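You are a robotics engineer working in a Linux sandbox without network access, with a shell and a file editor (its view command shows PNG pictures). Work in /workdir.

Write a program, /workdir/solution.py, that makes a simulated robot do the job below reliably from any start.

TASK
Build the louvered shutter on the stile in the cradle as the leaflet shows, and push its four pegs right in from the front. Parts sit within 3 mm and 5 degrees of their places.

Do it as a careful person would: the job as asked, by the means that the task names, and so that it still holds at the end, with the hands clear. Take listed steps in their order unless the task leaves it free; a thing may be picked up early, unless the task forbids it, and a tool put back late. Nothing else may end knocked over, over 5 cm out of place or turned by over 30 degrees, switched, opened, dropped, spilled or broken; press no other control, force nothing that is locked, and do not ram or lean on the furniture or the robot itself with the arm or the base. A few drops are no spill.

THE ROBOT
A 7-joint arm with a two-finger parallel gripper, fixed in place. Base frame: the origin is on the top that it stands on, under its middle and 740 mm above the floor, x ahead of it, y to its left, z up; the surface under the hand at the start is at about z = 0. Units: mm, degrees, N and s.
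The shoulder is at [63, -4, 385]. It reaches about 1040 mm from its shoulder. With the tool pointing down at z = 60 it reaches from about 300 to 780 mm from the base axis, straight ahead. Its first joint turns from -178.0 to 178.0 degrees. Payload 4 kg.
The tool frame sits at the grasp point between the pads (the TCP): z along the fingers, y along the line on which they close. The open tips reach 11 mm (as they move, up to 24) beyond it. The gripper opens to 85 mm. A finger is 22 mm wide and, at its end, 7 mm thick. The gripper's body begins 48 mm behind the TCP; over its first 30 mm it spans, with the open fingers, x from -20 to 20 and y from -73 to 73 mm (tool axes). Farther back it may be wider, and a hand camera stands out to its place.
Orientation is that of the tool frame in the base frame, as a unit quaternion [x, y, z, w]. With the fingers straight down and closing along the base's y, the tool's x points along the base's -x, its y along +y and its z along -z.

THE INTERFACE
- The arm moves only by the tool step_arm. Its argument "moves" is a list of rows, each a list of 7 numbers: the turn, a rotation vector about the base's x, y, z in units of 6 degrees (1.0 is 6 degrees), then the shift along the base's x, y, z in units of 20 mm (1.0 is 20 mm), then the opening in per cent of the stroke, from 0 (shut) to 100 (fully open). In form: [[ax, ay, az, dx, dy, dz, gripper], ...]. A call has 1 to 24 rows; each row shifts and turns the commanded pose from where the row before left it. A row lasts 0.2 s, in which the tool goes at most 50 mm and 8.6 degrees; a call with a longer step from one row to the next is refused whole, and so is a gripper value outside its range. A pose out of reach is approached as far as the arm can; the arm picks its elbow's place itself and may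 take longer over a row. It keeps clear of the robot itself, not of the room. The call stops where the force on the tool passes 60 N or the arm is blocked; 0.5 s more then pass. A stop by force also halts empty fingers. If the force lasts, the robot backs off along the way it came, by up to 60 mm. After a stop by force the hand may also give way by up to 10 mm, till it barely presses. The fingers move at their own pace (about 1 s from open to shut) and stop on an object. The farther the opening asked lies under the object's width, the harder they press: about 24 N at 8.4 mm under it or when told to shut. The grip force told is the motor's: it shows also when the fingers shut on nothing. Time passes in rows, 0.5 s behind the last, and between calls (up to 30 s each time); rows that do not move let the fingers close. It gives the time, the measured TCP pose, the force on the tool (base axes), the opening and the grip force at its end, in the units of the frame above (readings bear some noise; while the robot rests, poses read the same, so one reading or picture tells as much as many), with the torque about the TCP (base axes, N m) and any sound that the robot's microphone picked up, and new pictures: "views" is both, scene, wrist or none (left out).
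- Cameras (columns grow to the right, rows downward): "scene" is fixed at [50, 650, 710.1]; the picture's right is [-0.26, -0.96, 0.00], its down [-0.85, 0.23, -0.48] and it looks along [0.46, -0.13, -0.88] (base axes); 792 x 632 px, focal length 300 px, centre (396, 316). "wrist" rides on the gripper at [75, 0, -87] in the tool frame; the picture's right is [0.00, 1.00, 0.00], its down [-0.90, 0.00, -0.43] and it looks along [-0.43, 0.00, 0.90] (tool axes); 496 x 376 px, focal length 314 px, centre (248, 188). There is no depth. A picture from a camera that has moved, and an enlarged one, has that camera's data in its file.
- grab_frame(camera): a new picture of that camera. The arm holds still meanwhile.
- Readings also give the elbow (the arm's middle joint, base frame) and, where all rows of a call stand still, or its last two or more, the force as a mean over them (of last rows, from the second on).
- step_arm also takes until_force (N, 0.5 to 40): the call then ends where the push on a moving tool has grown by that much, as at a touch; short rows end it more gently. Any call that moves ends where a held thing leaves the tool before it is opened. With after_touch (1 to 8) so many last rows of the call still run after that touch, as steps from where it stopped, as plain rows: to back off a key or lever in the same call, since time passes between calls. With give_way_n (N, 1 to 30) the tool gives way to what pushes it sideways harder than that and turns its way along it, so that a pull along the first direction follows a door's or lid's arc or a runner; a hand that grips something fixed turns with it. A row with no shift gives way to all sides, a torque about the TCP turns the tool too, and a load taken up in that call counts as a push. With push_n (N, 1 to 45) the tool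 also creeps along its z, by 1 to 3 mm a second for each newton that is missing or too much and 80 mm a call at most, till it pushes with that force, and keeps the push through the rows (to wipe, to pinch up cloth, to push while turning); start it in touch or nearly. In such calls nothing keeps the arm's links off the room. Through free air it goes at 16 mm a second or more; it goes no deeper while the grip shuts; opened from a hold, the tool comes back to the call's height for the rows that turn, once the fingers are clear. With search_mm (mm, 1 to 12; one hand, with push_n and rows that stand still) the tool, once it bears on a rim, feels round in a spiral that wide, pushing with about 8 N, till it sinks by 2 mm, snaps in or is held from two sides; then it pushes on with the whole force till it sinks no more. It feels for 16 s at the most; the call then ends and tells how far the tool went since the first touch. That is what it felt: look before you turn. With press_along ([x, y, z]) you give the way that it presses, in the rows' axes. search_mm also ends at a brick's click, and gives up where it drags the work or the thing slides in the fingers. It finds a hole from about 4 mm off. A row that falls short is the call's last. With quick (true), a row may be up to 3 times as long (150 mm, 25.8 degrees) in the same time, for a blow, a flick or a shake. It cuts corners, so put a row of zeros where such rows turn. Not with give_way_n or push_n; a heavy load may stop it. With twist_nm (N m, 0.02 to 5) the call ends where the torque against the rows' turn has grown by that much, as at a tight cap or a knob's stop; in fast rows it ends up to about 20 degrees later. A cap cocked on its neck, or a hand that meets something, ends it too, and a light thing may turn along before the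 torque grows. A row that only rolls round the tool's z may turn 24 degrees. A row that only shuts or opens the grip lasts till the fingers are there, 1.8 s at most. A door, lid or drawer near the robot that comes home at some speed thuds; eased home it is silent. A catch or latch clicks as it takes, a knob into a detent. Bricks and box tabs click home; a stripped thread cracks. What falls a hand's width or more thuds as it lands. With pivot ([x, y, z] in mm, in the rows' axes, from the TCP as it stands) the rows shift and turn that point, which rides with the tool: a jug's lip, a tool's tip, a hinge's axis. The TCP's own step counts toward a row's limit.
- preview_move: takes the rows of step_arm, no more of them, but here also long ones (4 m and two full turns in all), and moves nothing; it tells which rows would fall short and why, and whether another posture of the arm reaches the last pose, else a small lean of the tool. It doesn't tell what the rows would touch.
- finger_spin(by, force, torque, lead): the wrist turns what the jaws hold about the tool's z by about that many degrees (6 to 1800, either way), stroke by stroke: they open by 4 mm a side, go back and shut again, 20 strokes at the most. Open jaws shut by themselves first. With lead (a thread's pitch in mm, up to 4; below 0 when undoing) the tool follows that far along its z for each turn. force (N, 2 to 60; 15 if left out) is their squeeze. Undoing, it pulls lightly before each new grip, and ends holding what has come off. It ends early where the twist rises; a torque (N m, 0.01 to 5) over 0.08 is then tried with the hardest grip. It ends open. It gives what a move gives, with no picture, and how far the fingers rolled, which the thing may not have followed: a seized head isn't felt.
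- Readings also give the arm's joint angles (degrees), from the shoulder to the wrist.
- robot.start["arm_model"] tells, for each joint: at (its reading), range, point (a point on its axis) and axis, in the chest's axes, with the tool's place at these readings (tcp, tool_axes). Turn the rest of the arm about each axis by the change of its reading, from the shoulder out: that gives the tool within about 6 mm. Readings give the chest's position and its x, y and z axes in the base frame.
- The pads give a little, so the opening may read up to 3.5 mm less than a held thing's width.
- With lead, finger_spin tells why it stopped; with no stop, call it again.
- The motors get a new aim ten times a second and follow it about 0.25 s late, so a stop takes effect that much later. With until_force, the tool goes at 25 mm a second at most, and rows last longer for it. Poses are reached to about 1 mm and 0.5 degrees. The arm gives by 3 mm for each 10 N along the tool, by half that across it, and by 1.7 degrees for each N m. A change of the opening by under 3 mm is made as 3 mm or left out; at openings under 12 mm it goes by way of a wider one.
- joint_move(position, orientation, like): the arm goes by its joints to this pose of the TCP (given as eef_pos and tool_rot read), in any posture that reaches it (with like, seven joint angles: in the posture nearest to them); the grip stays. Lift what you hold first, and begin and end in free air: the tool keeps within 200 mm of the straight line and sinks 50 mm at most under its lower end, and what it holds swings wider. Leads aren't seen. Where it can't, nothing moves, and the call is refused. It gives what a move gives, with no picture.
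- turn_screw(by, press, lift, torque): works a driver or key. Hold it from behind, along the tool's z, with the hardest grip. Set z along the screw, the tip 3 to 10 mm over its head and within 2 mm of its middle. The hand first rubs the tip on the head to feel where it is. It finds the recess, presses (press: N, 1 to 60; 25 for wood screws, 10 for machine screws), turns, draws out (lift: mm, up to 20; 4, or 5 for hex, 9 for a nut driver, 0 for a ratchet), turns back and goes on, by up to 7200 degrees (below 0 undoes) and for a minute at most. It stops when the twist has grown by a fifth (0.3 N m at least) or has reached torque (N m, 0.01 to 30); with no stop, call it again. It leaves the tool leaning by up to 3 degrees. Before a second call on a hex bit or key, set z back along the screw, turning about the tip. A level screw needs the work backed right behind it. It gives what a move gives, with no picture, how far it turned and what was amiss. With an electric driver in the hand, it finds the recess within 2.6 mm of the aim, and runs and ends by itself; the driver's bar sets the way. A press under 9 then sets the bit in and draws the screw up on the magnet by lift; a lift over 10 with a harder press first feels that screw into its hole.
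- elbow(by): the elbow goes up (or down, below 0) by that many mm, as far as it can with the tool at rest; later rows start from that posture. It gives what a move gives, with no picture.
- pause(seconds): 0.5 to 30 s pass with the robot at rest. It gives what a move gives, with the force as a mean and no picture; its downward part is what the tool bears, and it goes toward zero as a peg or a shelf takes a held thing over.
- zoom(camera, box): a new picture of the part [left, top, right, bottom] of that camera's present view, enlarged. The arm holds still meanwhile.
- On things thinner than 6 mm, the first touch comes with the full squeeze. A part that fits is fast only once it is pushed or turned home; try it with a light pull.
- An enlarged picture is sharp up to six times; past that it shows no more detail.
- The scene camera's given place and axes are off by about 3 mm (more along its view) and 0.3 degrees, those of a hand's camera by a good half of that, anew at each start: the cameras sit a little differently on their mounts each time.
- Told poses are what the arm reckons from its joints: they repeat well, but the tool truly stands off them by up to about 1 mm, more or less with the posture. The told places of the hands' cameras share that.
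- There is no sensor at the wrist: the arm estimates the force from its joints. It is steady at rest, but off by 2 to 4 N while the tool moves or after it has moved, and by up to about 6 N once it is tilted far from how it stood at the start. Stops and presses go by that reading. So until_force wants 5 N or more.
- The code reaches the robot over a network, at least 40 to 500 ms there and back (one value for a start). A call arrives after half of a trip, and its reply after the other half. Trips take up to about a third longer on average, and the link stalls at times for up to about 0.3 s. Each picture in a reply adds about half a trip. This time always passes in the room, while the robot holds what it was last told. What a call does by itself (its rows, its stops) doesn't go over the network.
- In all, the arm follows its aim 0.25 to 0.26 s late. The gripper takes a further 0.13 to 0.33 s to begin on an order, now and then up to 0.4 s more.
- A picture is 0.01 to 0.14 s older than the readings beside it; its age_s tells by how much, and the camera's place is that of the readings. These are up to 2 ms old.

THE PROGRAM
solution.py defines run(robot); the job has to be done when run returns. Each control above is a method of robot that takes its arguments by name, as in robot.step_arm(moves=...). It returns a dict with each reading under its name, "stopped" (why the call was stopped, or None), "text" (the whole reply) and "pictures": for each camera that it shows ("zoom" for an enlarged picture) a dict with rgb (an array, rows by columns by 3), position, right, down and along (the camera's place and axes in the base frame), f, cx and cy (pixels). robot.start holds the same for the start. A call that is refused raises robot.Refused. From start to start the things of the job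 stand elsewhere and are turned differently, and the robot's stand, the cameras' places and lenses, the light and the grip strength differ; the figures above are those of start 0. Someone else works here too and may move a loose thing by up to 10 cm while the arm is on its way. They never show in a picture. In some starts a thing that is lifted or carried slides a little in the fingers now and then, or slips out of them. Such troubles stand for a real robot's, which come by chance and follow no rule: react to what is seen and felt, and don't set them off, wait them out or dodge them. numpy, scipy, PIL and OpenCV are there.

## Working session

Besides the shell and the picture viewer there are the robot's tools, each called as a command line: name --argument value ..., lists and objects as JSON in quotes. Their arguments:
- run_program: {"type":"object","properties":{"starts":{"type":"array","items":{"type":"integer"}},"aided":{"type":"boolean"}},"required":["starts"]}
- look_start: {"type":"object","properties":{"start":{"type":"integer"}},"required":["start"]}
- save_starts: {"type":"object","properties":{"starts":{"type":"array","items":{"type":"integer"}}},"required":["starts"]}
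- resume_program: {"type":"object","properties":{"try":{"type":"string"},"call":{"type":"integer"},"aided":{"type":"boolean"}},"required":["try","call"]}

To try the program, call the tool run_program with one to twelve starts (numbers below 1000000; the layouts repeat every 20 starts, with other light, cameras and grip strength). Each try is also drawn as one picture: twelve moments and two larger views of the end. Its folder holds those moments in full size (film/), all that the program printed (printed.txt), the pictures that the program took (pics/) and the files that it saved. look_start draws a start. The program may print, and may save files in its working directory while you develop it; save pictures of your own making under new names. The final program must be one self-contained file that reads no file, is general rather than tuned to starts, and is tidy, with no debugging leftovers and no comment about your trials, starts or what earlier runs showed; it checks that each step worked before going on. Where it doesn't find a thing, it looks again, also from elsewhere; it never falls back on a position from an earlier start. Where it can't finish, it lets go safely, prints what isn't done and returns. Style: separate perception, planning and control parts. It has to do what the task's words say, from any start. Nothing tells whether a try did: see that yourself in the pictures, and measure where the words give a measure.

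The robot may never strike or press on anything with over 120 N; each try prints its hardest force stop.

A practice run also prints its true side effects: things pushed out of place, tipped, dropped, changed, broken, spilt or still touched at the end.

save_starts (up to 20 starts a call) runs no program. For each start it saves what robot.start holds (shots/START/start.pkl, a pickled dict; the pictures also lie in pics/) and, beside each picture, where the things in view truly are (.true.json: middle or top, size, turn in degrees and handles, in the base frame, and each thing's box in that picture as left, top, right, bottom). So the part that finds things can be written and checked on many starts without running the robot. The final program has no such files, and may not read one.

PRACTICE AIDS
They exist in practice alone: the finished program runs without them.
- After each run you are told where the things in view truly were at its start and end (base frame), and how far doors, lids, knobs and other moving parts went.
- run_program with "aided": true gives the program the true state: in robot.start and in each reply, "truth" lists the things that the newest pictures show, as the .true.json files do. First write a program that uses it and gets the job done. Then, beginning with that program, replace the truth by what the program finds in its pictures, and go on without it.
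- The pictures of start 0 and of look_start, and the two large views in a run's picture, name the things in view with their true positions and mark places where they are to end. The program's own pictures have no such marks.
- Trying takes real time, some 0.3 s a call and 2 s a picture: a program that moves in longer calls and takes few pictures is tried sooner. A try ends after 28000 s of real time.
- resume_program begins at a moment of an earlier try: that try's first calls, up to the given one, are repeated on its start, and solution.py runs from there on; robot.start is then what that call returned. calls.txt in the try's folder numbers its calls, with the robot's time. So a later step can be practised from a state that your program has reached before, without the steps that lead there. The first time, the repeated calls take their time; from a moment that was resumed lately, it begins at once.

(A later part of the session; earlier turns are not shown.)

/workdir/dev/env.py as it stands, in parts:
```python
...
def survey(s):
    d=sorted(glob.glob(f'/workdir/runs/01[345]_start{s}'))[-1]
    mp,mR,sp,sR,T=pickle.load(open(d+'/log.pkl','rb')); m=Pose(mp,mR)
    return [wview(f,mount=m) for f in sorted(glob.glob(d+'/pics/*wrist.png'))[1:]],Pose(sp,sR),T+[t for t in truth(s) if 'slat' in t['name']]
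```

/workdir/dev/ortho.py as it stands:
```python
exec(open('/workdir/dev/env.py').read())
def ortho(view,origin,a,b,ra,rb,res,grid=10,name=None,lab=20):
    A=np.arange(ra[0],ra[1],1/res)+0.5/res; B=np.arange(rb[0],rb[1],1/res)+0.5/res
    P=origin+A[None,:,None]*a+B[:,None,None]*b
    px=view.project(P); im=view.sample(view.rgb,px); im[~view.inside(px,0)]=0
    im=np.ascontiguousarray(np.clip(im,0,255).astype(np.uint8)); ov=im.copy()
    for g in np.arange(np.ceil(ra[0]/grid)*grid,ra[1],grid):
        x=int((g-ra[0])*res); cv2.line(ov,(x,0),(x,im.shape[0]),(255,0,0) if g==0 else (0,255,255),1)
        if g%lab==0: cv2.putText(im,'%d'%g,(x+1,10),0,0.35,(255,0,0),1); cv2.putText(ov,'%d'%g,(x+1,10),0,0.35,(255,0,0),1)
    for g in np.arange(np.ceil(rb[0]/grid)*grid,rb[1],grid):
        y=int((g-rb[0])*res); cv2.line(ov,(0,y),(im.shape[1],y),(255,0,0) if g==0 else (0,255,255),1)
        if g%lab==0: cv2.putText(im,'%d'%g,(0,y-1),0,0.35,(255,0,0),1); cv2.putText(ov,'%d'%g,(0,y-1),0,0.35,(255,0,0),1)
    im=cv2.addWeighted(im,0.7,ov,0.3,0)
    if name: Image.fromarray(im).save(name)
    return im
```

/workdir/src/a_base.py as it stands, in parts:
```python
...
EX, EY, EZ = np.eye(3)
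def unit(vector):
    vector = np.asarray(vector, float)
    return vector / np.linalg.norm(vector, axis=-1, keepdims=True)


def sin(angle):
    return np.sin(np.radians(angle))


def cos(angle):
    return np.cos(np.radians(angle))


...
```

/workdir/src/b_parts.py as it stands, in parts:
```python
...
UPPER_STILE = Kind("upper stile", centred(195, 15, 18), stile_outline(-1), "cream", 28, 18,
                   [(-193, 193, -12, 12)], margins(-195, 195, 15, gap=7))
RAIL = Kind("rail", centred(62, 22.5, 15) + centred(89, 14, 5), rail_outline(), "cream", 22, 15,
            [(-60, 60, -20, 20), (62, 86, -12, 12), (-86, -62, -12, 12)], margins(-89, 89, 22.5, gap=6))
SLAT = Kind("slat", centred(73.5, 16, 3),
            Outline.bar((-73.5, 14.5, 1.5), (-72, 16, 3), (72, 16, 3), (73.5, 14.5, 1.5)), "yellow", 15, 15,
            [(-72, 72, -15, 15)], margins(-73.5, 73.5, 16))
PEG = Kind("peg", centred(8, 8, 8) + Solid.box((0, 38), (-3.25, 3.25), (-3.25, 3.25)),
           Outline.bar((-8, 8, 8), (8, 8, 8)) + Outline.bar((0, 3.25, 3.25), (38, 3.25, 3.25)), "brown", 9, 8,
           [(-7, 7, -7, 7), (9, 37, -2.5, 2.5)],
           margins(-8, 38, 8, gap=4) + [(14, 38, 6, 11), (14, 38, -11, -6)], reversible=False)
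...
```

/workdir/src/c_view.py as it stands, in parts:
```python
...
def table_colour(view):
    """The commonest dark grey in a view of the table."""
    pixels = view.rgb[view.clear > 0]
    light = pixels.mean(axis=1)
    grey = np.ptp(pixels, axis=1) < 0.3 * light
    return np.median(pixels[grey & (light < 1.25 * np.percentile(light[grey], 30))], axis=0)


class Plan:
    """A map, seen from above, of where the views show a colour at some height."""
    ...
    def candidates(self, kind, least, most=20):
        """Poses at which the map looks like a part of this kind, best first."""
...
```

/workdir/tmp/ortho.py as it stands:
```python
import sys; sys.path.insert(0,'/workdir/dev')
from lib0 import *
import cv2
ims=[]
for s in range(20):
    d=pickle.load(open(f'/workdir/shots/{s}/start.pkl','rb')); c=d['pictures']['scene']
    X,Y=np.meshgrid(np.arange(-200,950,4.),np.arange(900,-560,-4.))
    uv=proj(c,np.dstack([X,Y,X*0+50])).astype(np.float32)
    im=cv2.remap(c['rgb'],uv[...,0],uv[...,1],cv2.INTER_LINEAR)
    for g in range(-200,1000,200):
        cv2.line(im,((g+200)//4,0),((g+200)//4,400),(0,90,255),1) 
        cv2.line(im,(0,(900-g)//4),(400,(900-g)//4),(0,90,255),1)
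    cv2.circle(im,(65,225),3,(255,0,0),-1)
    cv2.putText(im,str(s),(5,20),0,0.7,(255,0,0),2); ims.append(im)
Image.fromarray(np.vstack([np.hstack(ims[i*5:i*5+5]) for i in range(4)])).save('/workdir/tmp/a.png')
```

View /workdir/tmp/o.png

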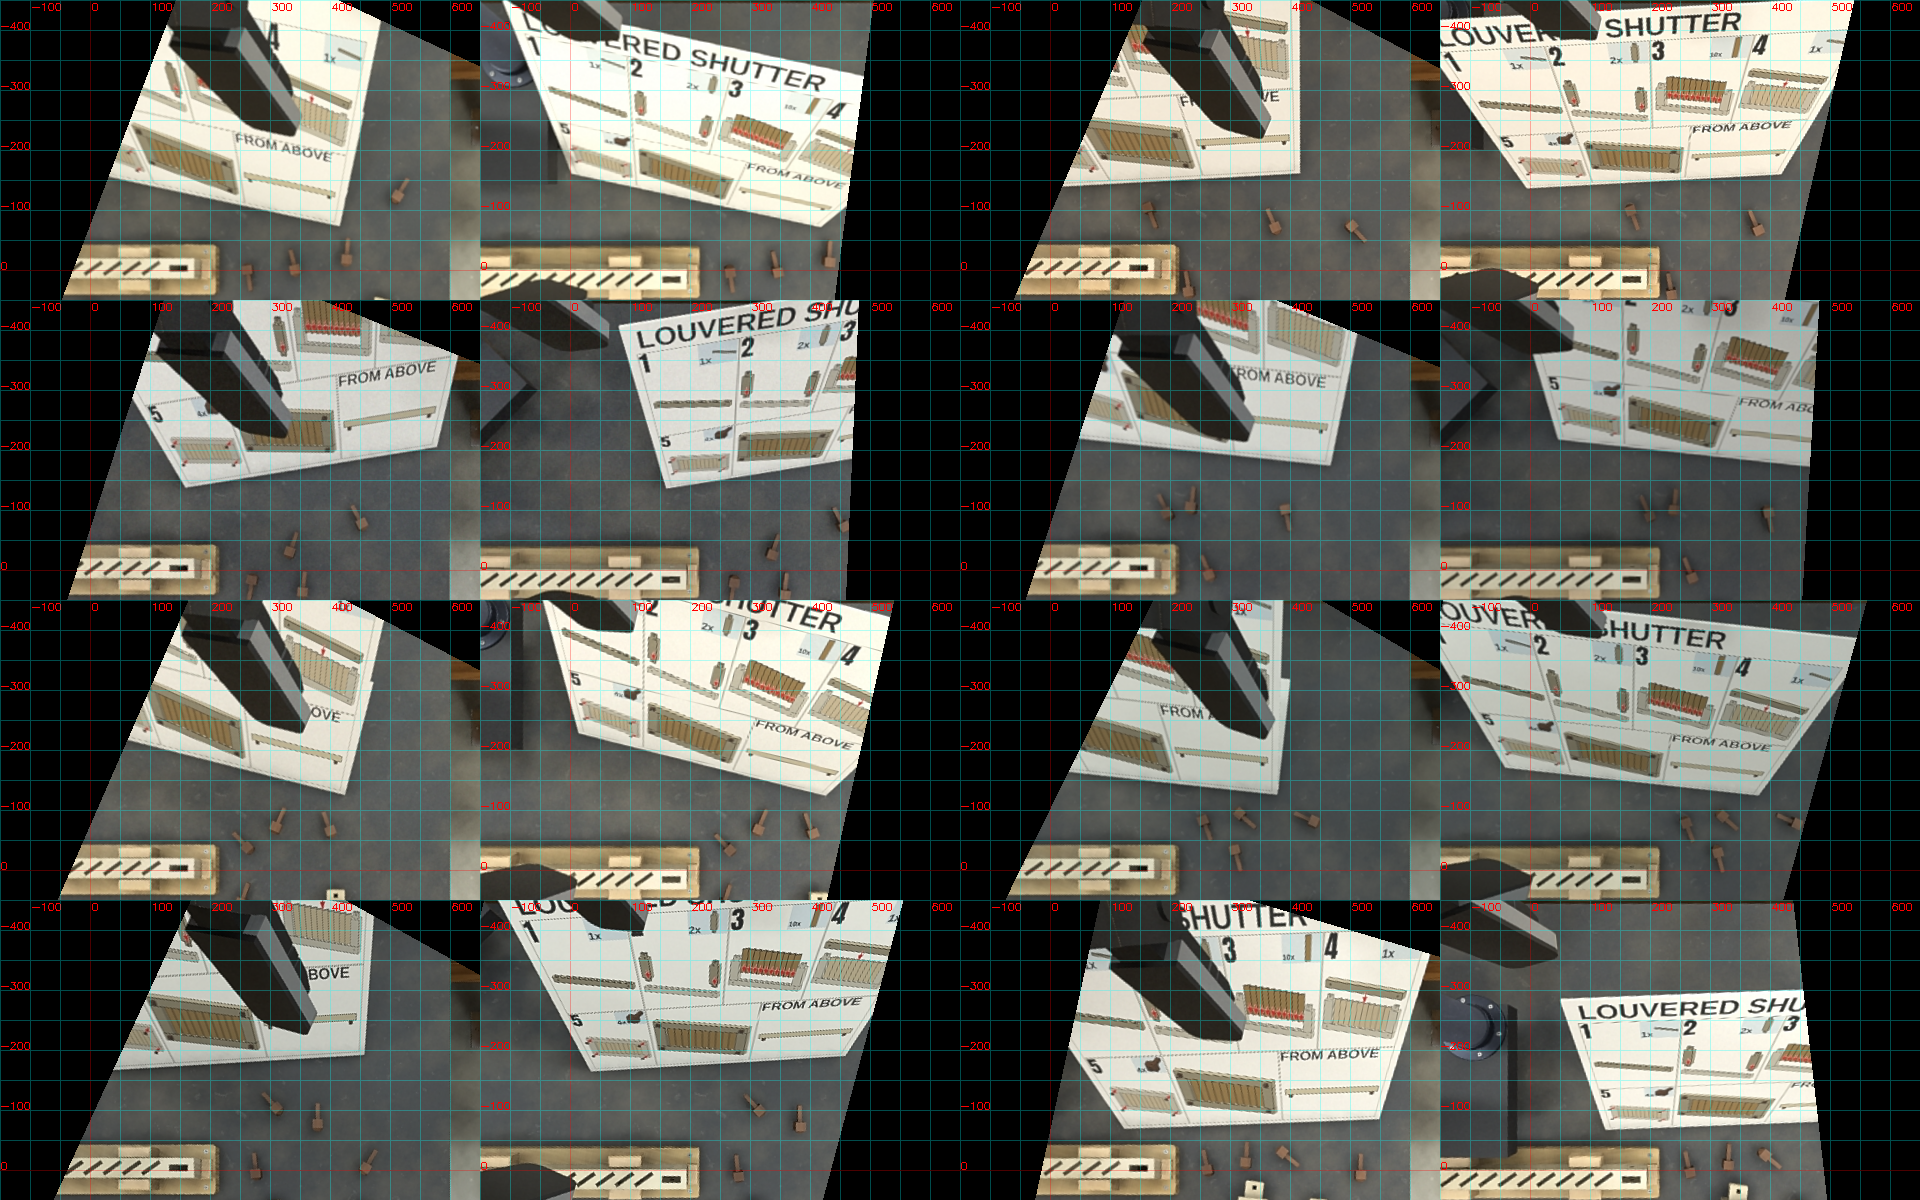

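```bash
cd /workdir; cat > tmp/t.py <<'E'
exec(open('/workdir/dev/ortho.py').read())
KN={'upper shutter stile':UPPER_STILE,'square walnut peg':PEG,'tenoned shutter rail':RAIL,'louver slat':SLAT}
for s in range(0,20,3):
    V,st,T=survey(s)
    W=V[:5]
    tabs=[table_colour(v) for v in W]; tab=np.median(tabs,axis=0)
    print(s,np.round([t.mean() for t in tabs]))
    for name,kind in KN.items():
        t0=time.time()
        tr=np.array(sorted({tuple(t['centre']) for t in T if t['name']==name}))
        cell={'peg':2.0}.get(kind.name,3.0)
        P=Plan(W,kind.colour,tab,kind.level,st([0,-30,0]),640,cell)
        C=P.candidates(kind,0.25,16)
        print(' ',kind.name,len(tr),'t%.1f'%(time.time()-t0),' '.join('%.2f/%d'%(sc,np.linalg.norm(tr[:,:2]-(c([15,0,0]) if kind is PEG else c.p)[:2],axis=1).min()) for c,sc in C))
E
python3 tmp/t.py
```

```text
0 [84. 92. 91. 93. 87.]
  upper stile 1 t1.0 0.83/1 0.54/590 0.52/728 0.52/628 0.51/675 0.50/836 0.49/584 0.48/724 0.46/552 0.46/790 0.46/1012 0.45/842 0.44/239 0.43/471 0.43/775 0.42/521
  peg 3 t1.6 0.97/0 0.97/1 0.97/2 0.97/134 0.68/322 0.65/0 0.65/2 0.64/1 0.62/133 0.59/217 0.57/216 0.55/205 0.55/426 0.55/351 0.55/624 0.53/625
  rail 2 t0.7 0.94/4 0.93/1 0.74/706 0.59/743 0.58/757 0.58/381 0.57/729 0.55/172 0.54/250 0.53/70 0.49/299 0.48/944 0.47/419 0.47/156 0.45/643 0.45/290
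  slat 10 t0.5 0.92/1 0.91/1 0.91/1 0.91/1 0.91/1 0.90/2 0.88/3 0.86/3 0.84/1 0.80/1 0.49/391 0.49/388 0.49/385 0.46/46 0.45/49 0.44/55
3 [73. 76. 78. 83. 79.]
  upper stile 1 t0.8 0.99/0 0.54/716 0.54/679 0.50/46 0.49/726 0.48/87 0.46/817 0.46/766 0.45/843 0.44/582 0.43/1023 0.43/793 0.43/616 0.43/766 0.43/392 0.42/799
  peg 3 t1.4 0.98/2 0.98/1 0.98/0 0.97/112 0.68/298 0.64/2 0.64/113 0.64/2 0.64/1 0.60/435 0.56/234 0.55/554 0.55/438 0.53/269 0.52/228 0.52/561
  rail 2 t0.7 0.94/0 0.94/0 0.75/753 0.75/743 0.59/376 0.59/740 0.59/741 0.59/738 0.58/747 0.57/346 0.56/78 0.53/56 0.50/200 0.48/662 0.46/783 0.45/414
  slat 10 t0.5 0.94/1 0.91/0 0.91/3 0.90/0 0.90/1 0.89/0 0.89/1 0.88/3 0.88/1 0.86/3 0.50/81 0.43/50 0.42/40 0.41/27 0.40/40 0.38/33
6 [81. 75. 75. 70. 79.]
  upper stile 1 t0.9 0.94/1 0.52/599 0.52/645 0.50/959 0.49/860 0.47/678 0.46/746 0.46/519 0.46/487 0.45/620 0.45/794 0.45/433 0.44/439 0.44/843 0.43/611 0.43/1070
  peg 3 t1.4 0.99/100 0.97/0 0.97/0 0.97/1 0.65/100 0.65/1 0.65/2 0.64/1 0.64/332 0.62/429 0.60/516 0.59/351 0.56/543 0.55/421 0.52/220 0.52/428
  rail 2 t0.7 0.94/1 0.94/1 0.76/801 0.61/860 0.59/826 0.59/818 0.59/807 0.58/307 0.56/447 0.54/47 0.48/198 0.45/899 0.45/502 0.44/80 0.43/793 0.43/345
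  slat 10 t0.5 0.92/1 0.91/2 0.91/2 0.91/2 0.91/2 0.90/3 0.90/2 0.89/2 0.88/2 0.88/0 0.41/123 0.39/37 0.39/61 0.39/45 0.38/38 0.38/51
9 [ 88.  88. 100.  93.  95.]
  upper stile 1 t0.9 0.99/3 0.54/720 0.54/748 0.52/948 0.47/1053 0.46/994 0.45/830 0.45/847 0.42/413 0.41/865 0.41/900 0.41/862 0.41/824 0.41/947 0.40/713 0.40/367
  peg 4 t1.6 0.97/1 0.97/1 0.96/0 0.96/0 0.67/225 0.64/1 0.64/0 0.64/0 0.63/320 0.61/1 0.59/405 0.58/365 0.55/360 0.54/317 0.53/316 0.53/204
  rail 2 t0.8 0.95/2 0.94/1 0.76/773 0.71/822 0.63/331 0.59/391 0.58/489 0.58/775 0.57/790 0.57/63 0.57/782 0.57/798 0.57/203 0.56/807 0.56/406 0.53/62
  slat 10 t0.5 0.93/0 0.92/2 0.91/0 0.90/1 0.90/3 0.90/2 0.89/2 0.86/2 0.86/0 0.85/1 0.48/57 0.46/59 0.45/50 0.45/59 0.44/57 0.42/53
12 [86. 85. 88. 93. 88.]
  upper stile 1 t0.8 0.99/0 0.54/667 0.53/706 0.51/872 0.51/932 0.49/829 0.48/577 0.47/549 0.47/1072 0.46/587 0.45/635 0.45/609 0.44/829 0.44/786 0.44/979 0.43/530
  peg 3 t1.3 0.98/115 0.97/1 0.97/1 0.86/2 0.65/116 0.65/0 0.64/1 0.63/256 0.62/474 0.61/2 0.61/430 0.60/430 0.60/266 0.59/265 0.59/431 0.58/272
  rail 2 t0.7 0.96/1 0.94/5 0.77/765 0.75/880 0.58/811 0.58/803 0.58/794 0.58/776 0.58/787 0.57/833 0.56/861 0.56/851 0.56/454 0.56/327 0.54/40 0.50/54
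  slat 10 t0.5 0.91/2 0.90/1 0.90/5 0.89/0 0.88/1 0.88/3 0.87/3 0.87/1 0.85/0 0.82/1 0.55/483 0.48/30 0.46/34 0.45/58 0.43/37 0.42/51
15 [68. 76. 83. 73. 73.]
  upper stile 1 t0.8 0.69/4 0.54/840 0.54/800 0.50/882 0.50/810 0.49/860 0.48/1081 0.48/610 0.47/896 0.47/749 0.46/990 0.45/787 0.44/466 0.43/762 0.43/905 0.43/939
  peg 3 t1.3 0.98/130 0.97/1 0.96/2 0.94/0 0.65/3 0.65/129 0.64/1 0.62/0 0.56/370 0.56/414 0.55/411 0.53/370 0.52/394 0.51/292 0.48/409 0.48/455
  rail 2 t0.6 0.96/2 0.95/1 0.75/789 0.62/831 0.59/308 0.59/317 0.58/814 0.58/804 0.55/194 0.55/58 0.54/70 0.51/404 0.50/955 0.49/44 0.48/505 0.47/171
  slat 10 t0.4 0.89/2 0.88/3 0.88/0 0.87/2 0.87/1 0.87/1 0.87/0 0.87/2 0.85/3 0.85/3 0.49/54 0.44/45 0.43/35 0.41/39 0.40/59 0.40/39
18 [82. 76. 73. 74. 79.]
  upper stile 1 t0.9 0.93/4 0.56/705 0.55/669 0.52/102 0.52/759 0.48/627 0.44/591 0.44/382 0.44/688 0.42/1007 0.42/651 0.42/300 0.41/315 0.40/418 0.40/842 0.40/831
  peg 3 t1.5 0.98/105 0.97/1 0.97/1 0.96/0 0.84/484 0.67/2 0.66/1 0.66/330 0.66/420 0.66/103 0.66/1 0.65/352 0.57/490 0.54/422 0.53/407 0.52/229
  rail 2 t0.8 0.94/2 0.88/6 0.75/759 0.72/711 0.60/436 0.58/354 0.58/744 0.57/719 0.52/99 0.49/166 0.47/405 0.46/402 0.46/396 0.45/32 0.45/481 0.43/380
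  slat 10 t0.5 0.90/0 0.90/2 0.90/0 0.90/1 0.89/1 0.89/0 0.88/1 0.87/0 0.87/1 0.86/1 0.44/48 0.43/59 0.42/28 0.41/42 0.41/32 0.40/32
```

```bash
cd /workdir; cat > tmp/t.py <<'E'
exec(open('/workdir/dev/ortho.py').read())
rows=[]
for s in range(20):
    V,st,T=survey(s)
    rows.append(ortho(V[4],st([0,0,12-36]),st.x,-st.y,(-400,400),(20,280),0.8,grid=50,lab=100))
rows.append(rows[0]*0)
Image.fromarray(np.hstack([np.vstack(rows[i*7:i*7+7]) for i in range(3)])).save('tmp/o.png')
E
python3 tmp/t.py
```

```text
(no output)
```

View /workdir/tmp/o.png

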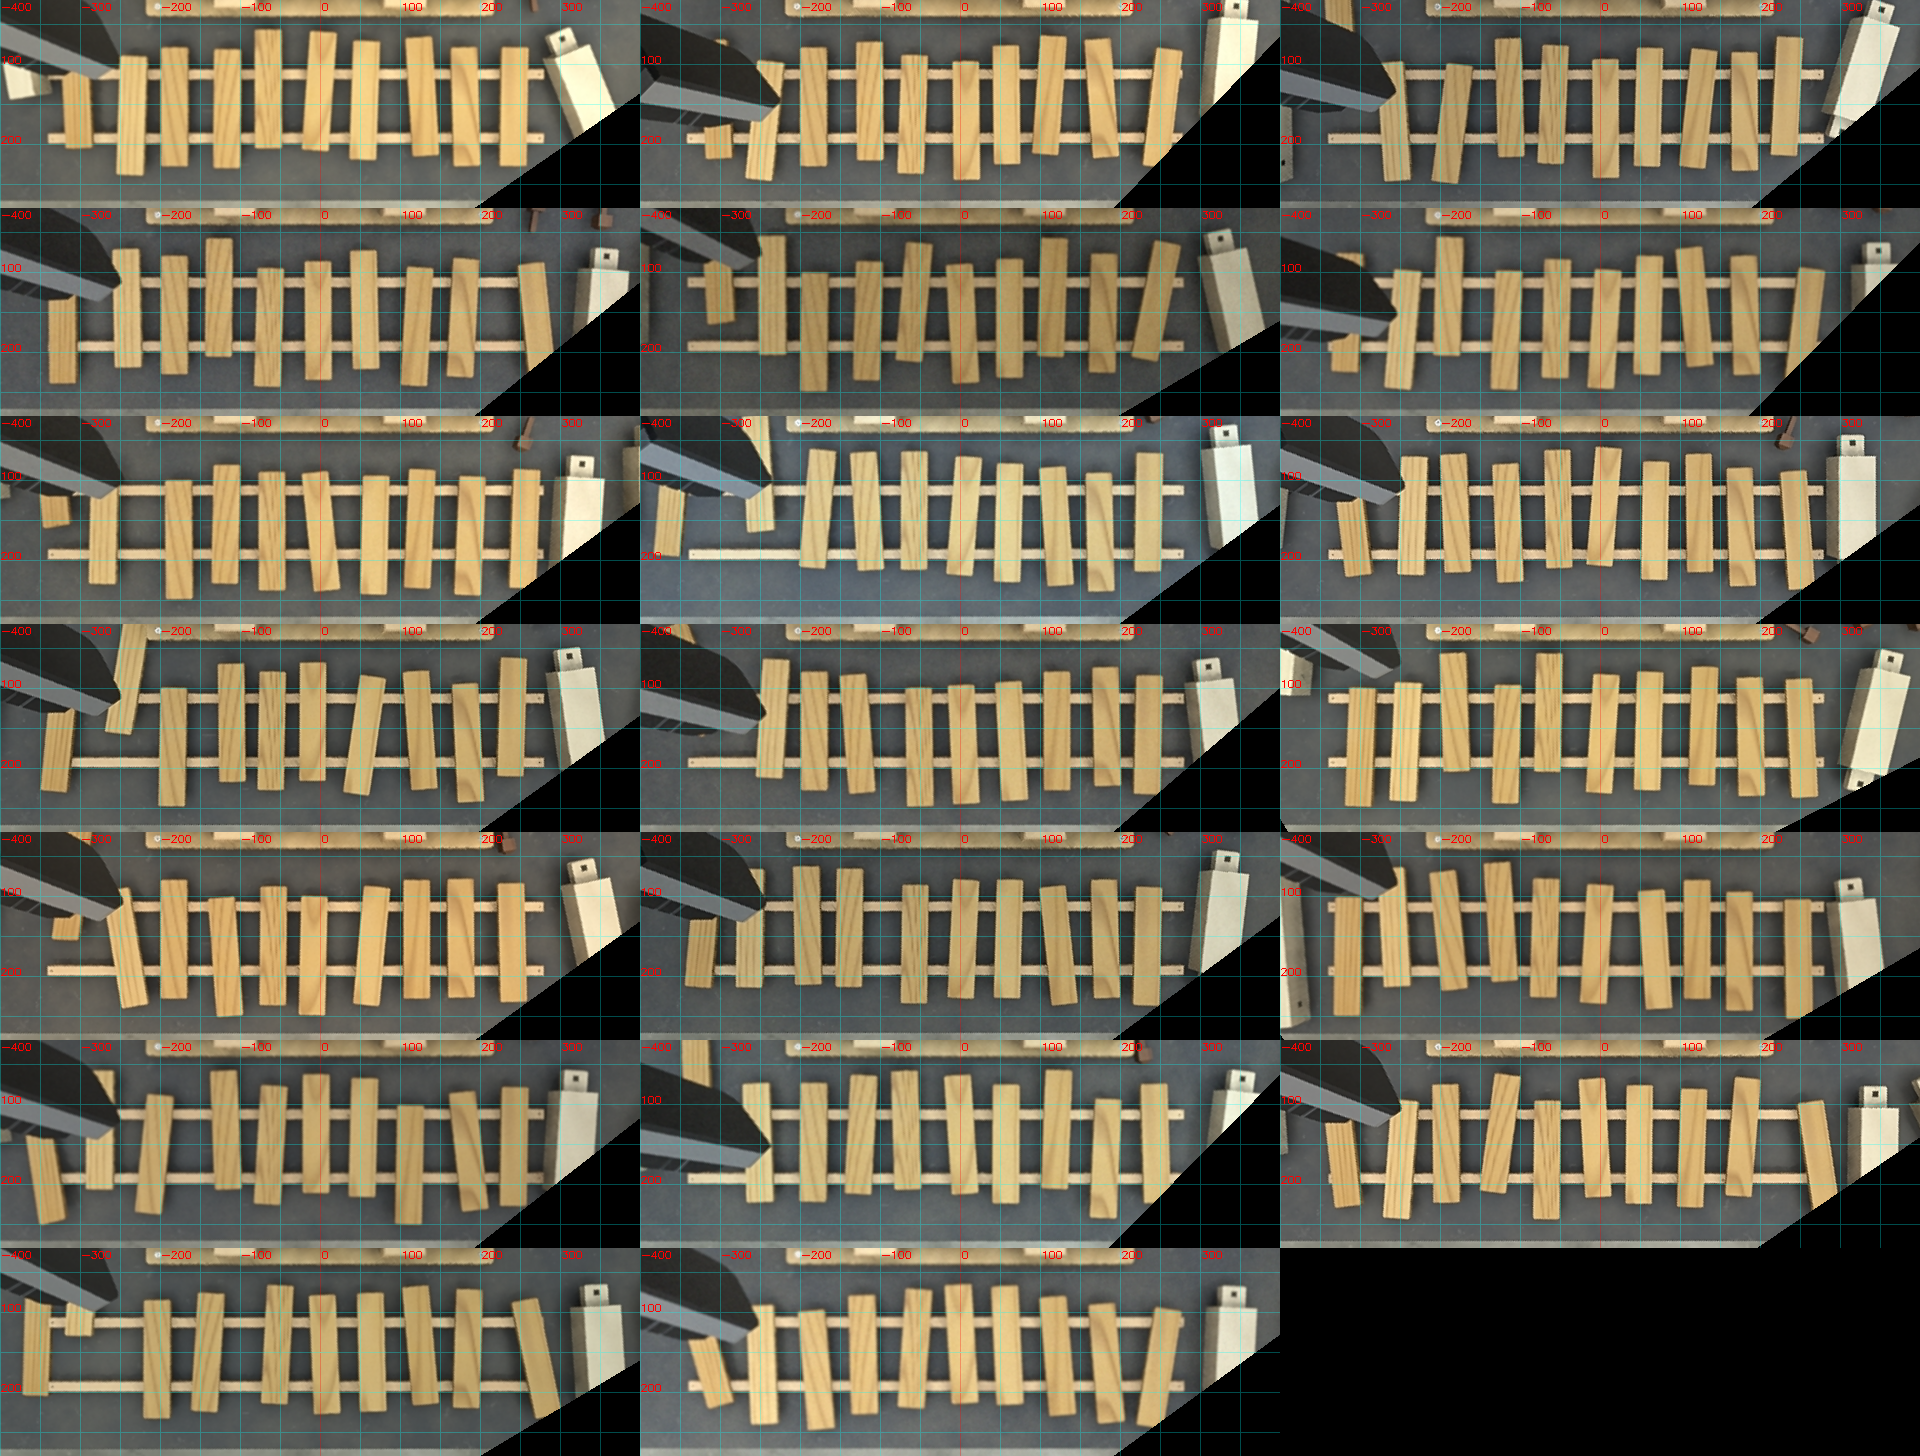

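```bash
cd /workdir; cat > tmp/t.py <<'E'
exec(open('/workdir/dev/ortho.py').read())
V,st,T=survey(7)
b0=st([126,68,-36]); b1=st([548,86,-36]); e=unit(b1-b0); nb=np.cross(EZ,e)
ims=[]
for lean in (22,26,30):
    up=cos(lean)*EZ+sin(lean)*nb
    ims.append(np.hstack([ortho(V[vi],b0,e,-up,(-30,460),(-330,30),1.0,grid=50,lab=100) for vi in (2,3,4)]))
Image.fromarray(np.vstack(ims)).save('tmp/o.png')
V,st,T=survey(0)
d=pickle.load(open('runs/004_start0/leafz4.pkl','rb')); print(type(d), d.keys() if hasattr(d,'keys') else len(d))
E
python3 tmp/t.py
```

```text
<class 'dict'> dict_keys(['position', 'right', 'down', 'along', 'f', 'cx', 'cy', 'age_s', 'rgb', 'tcp', 'R'])
```

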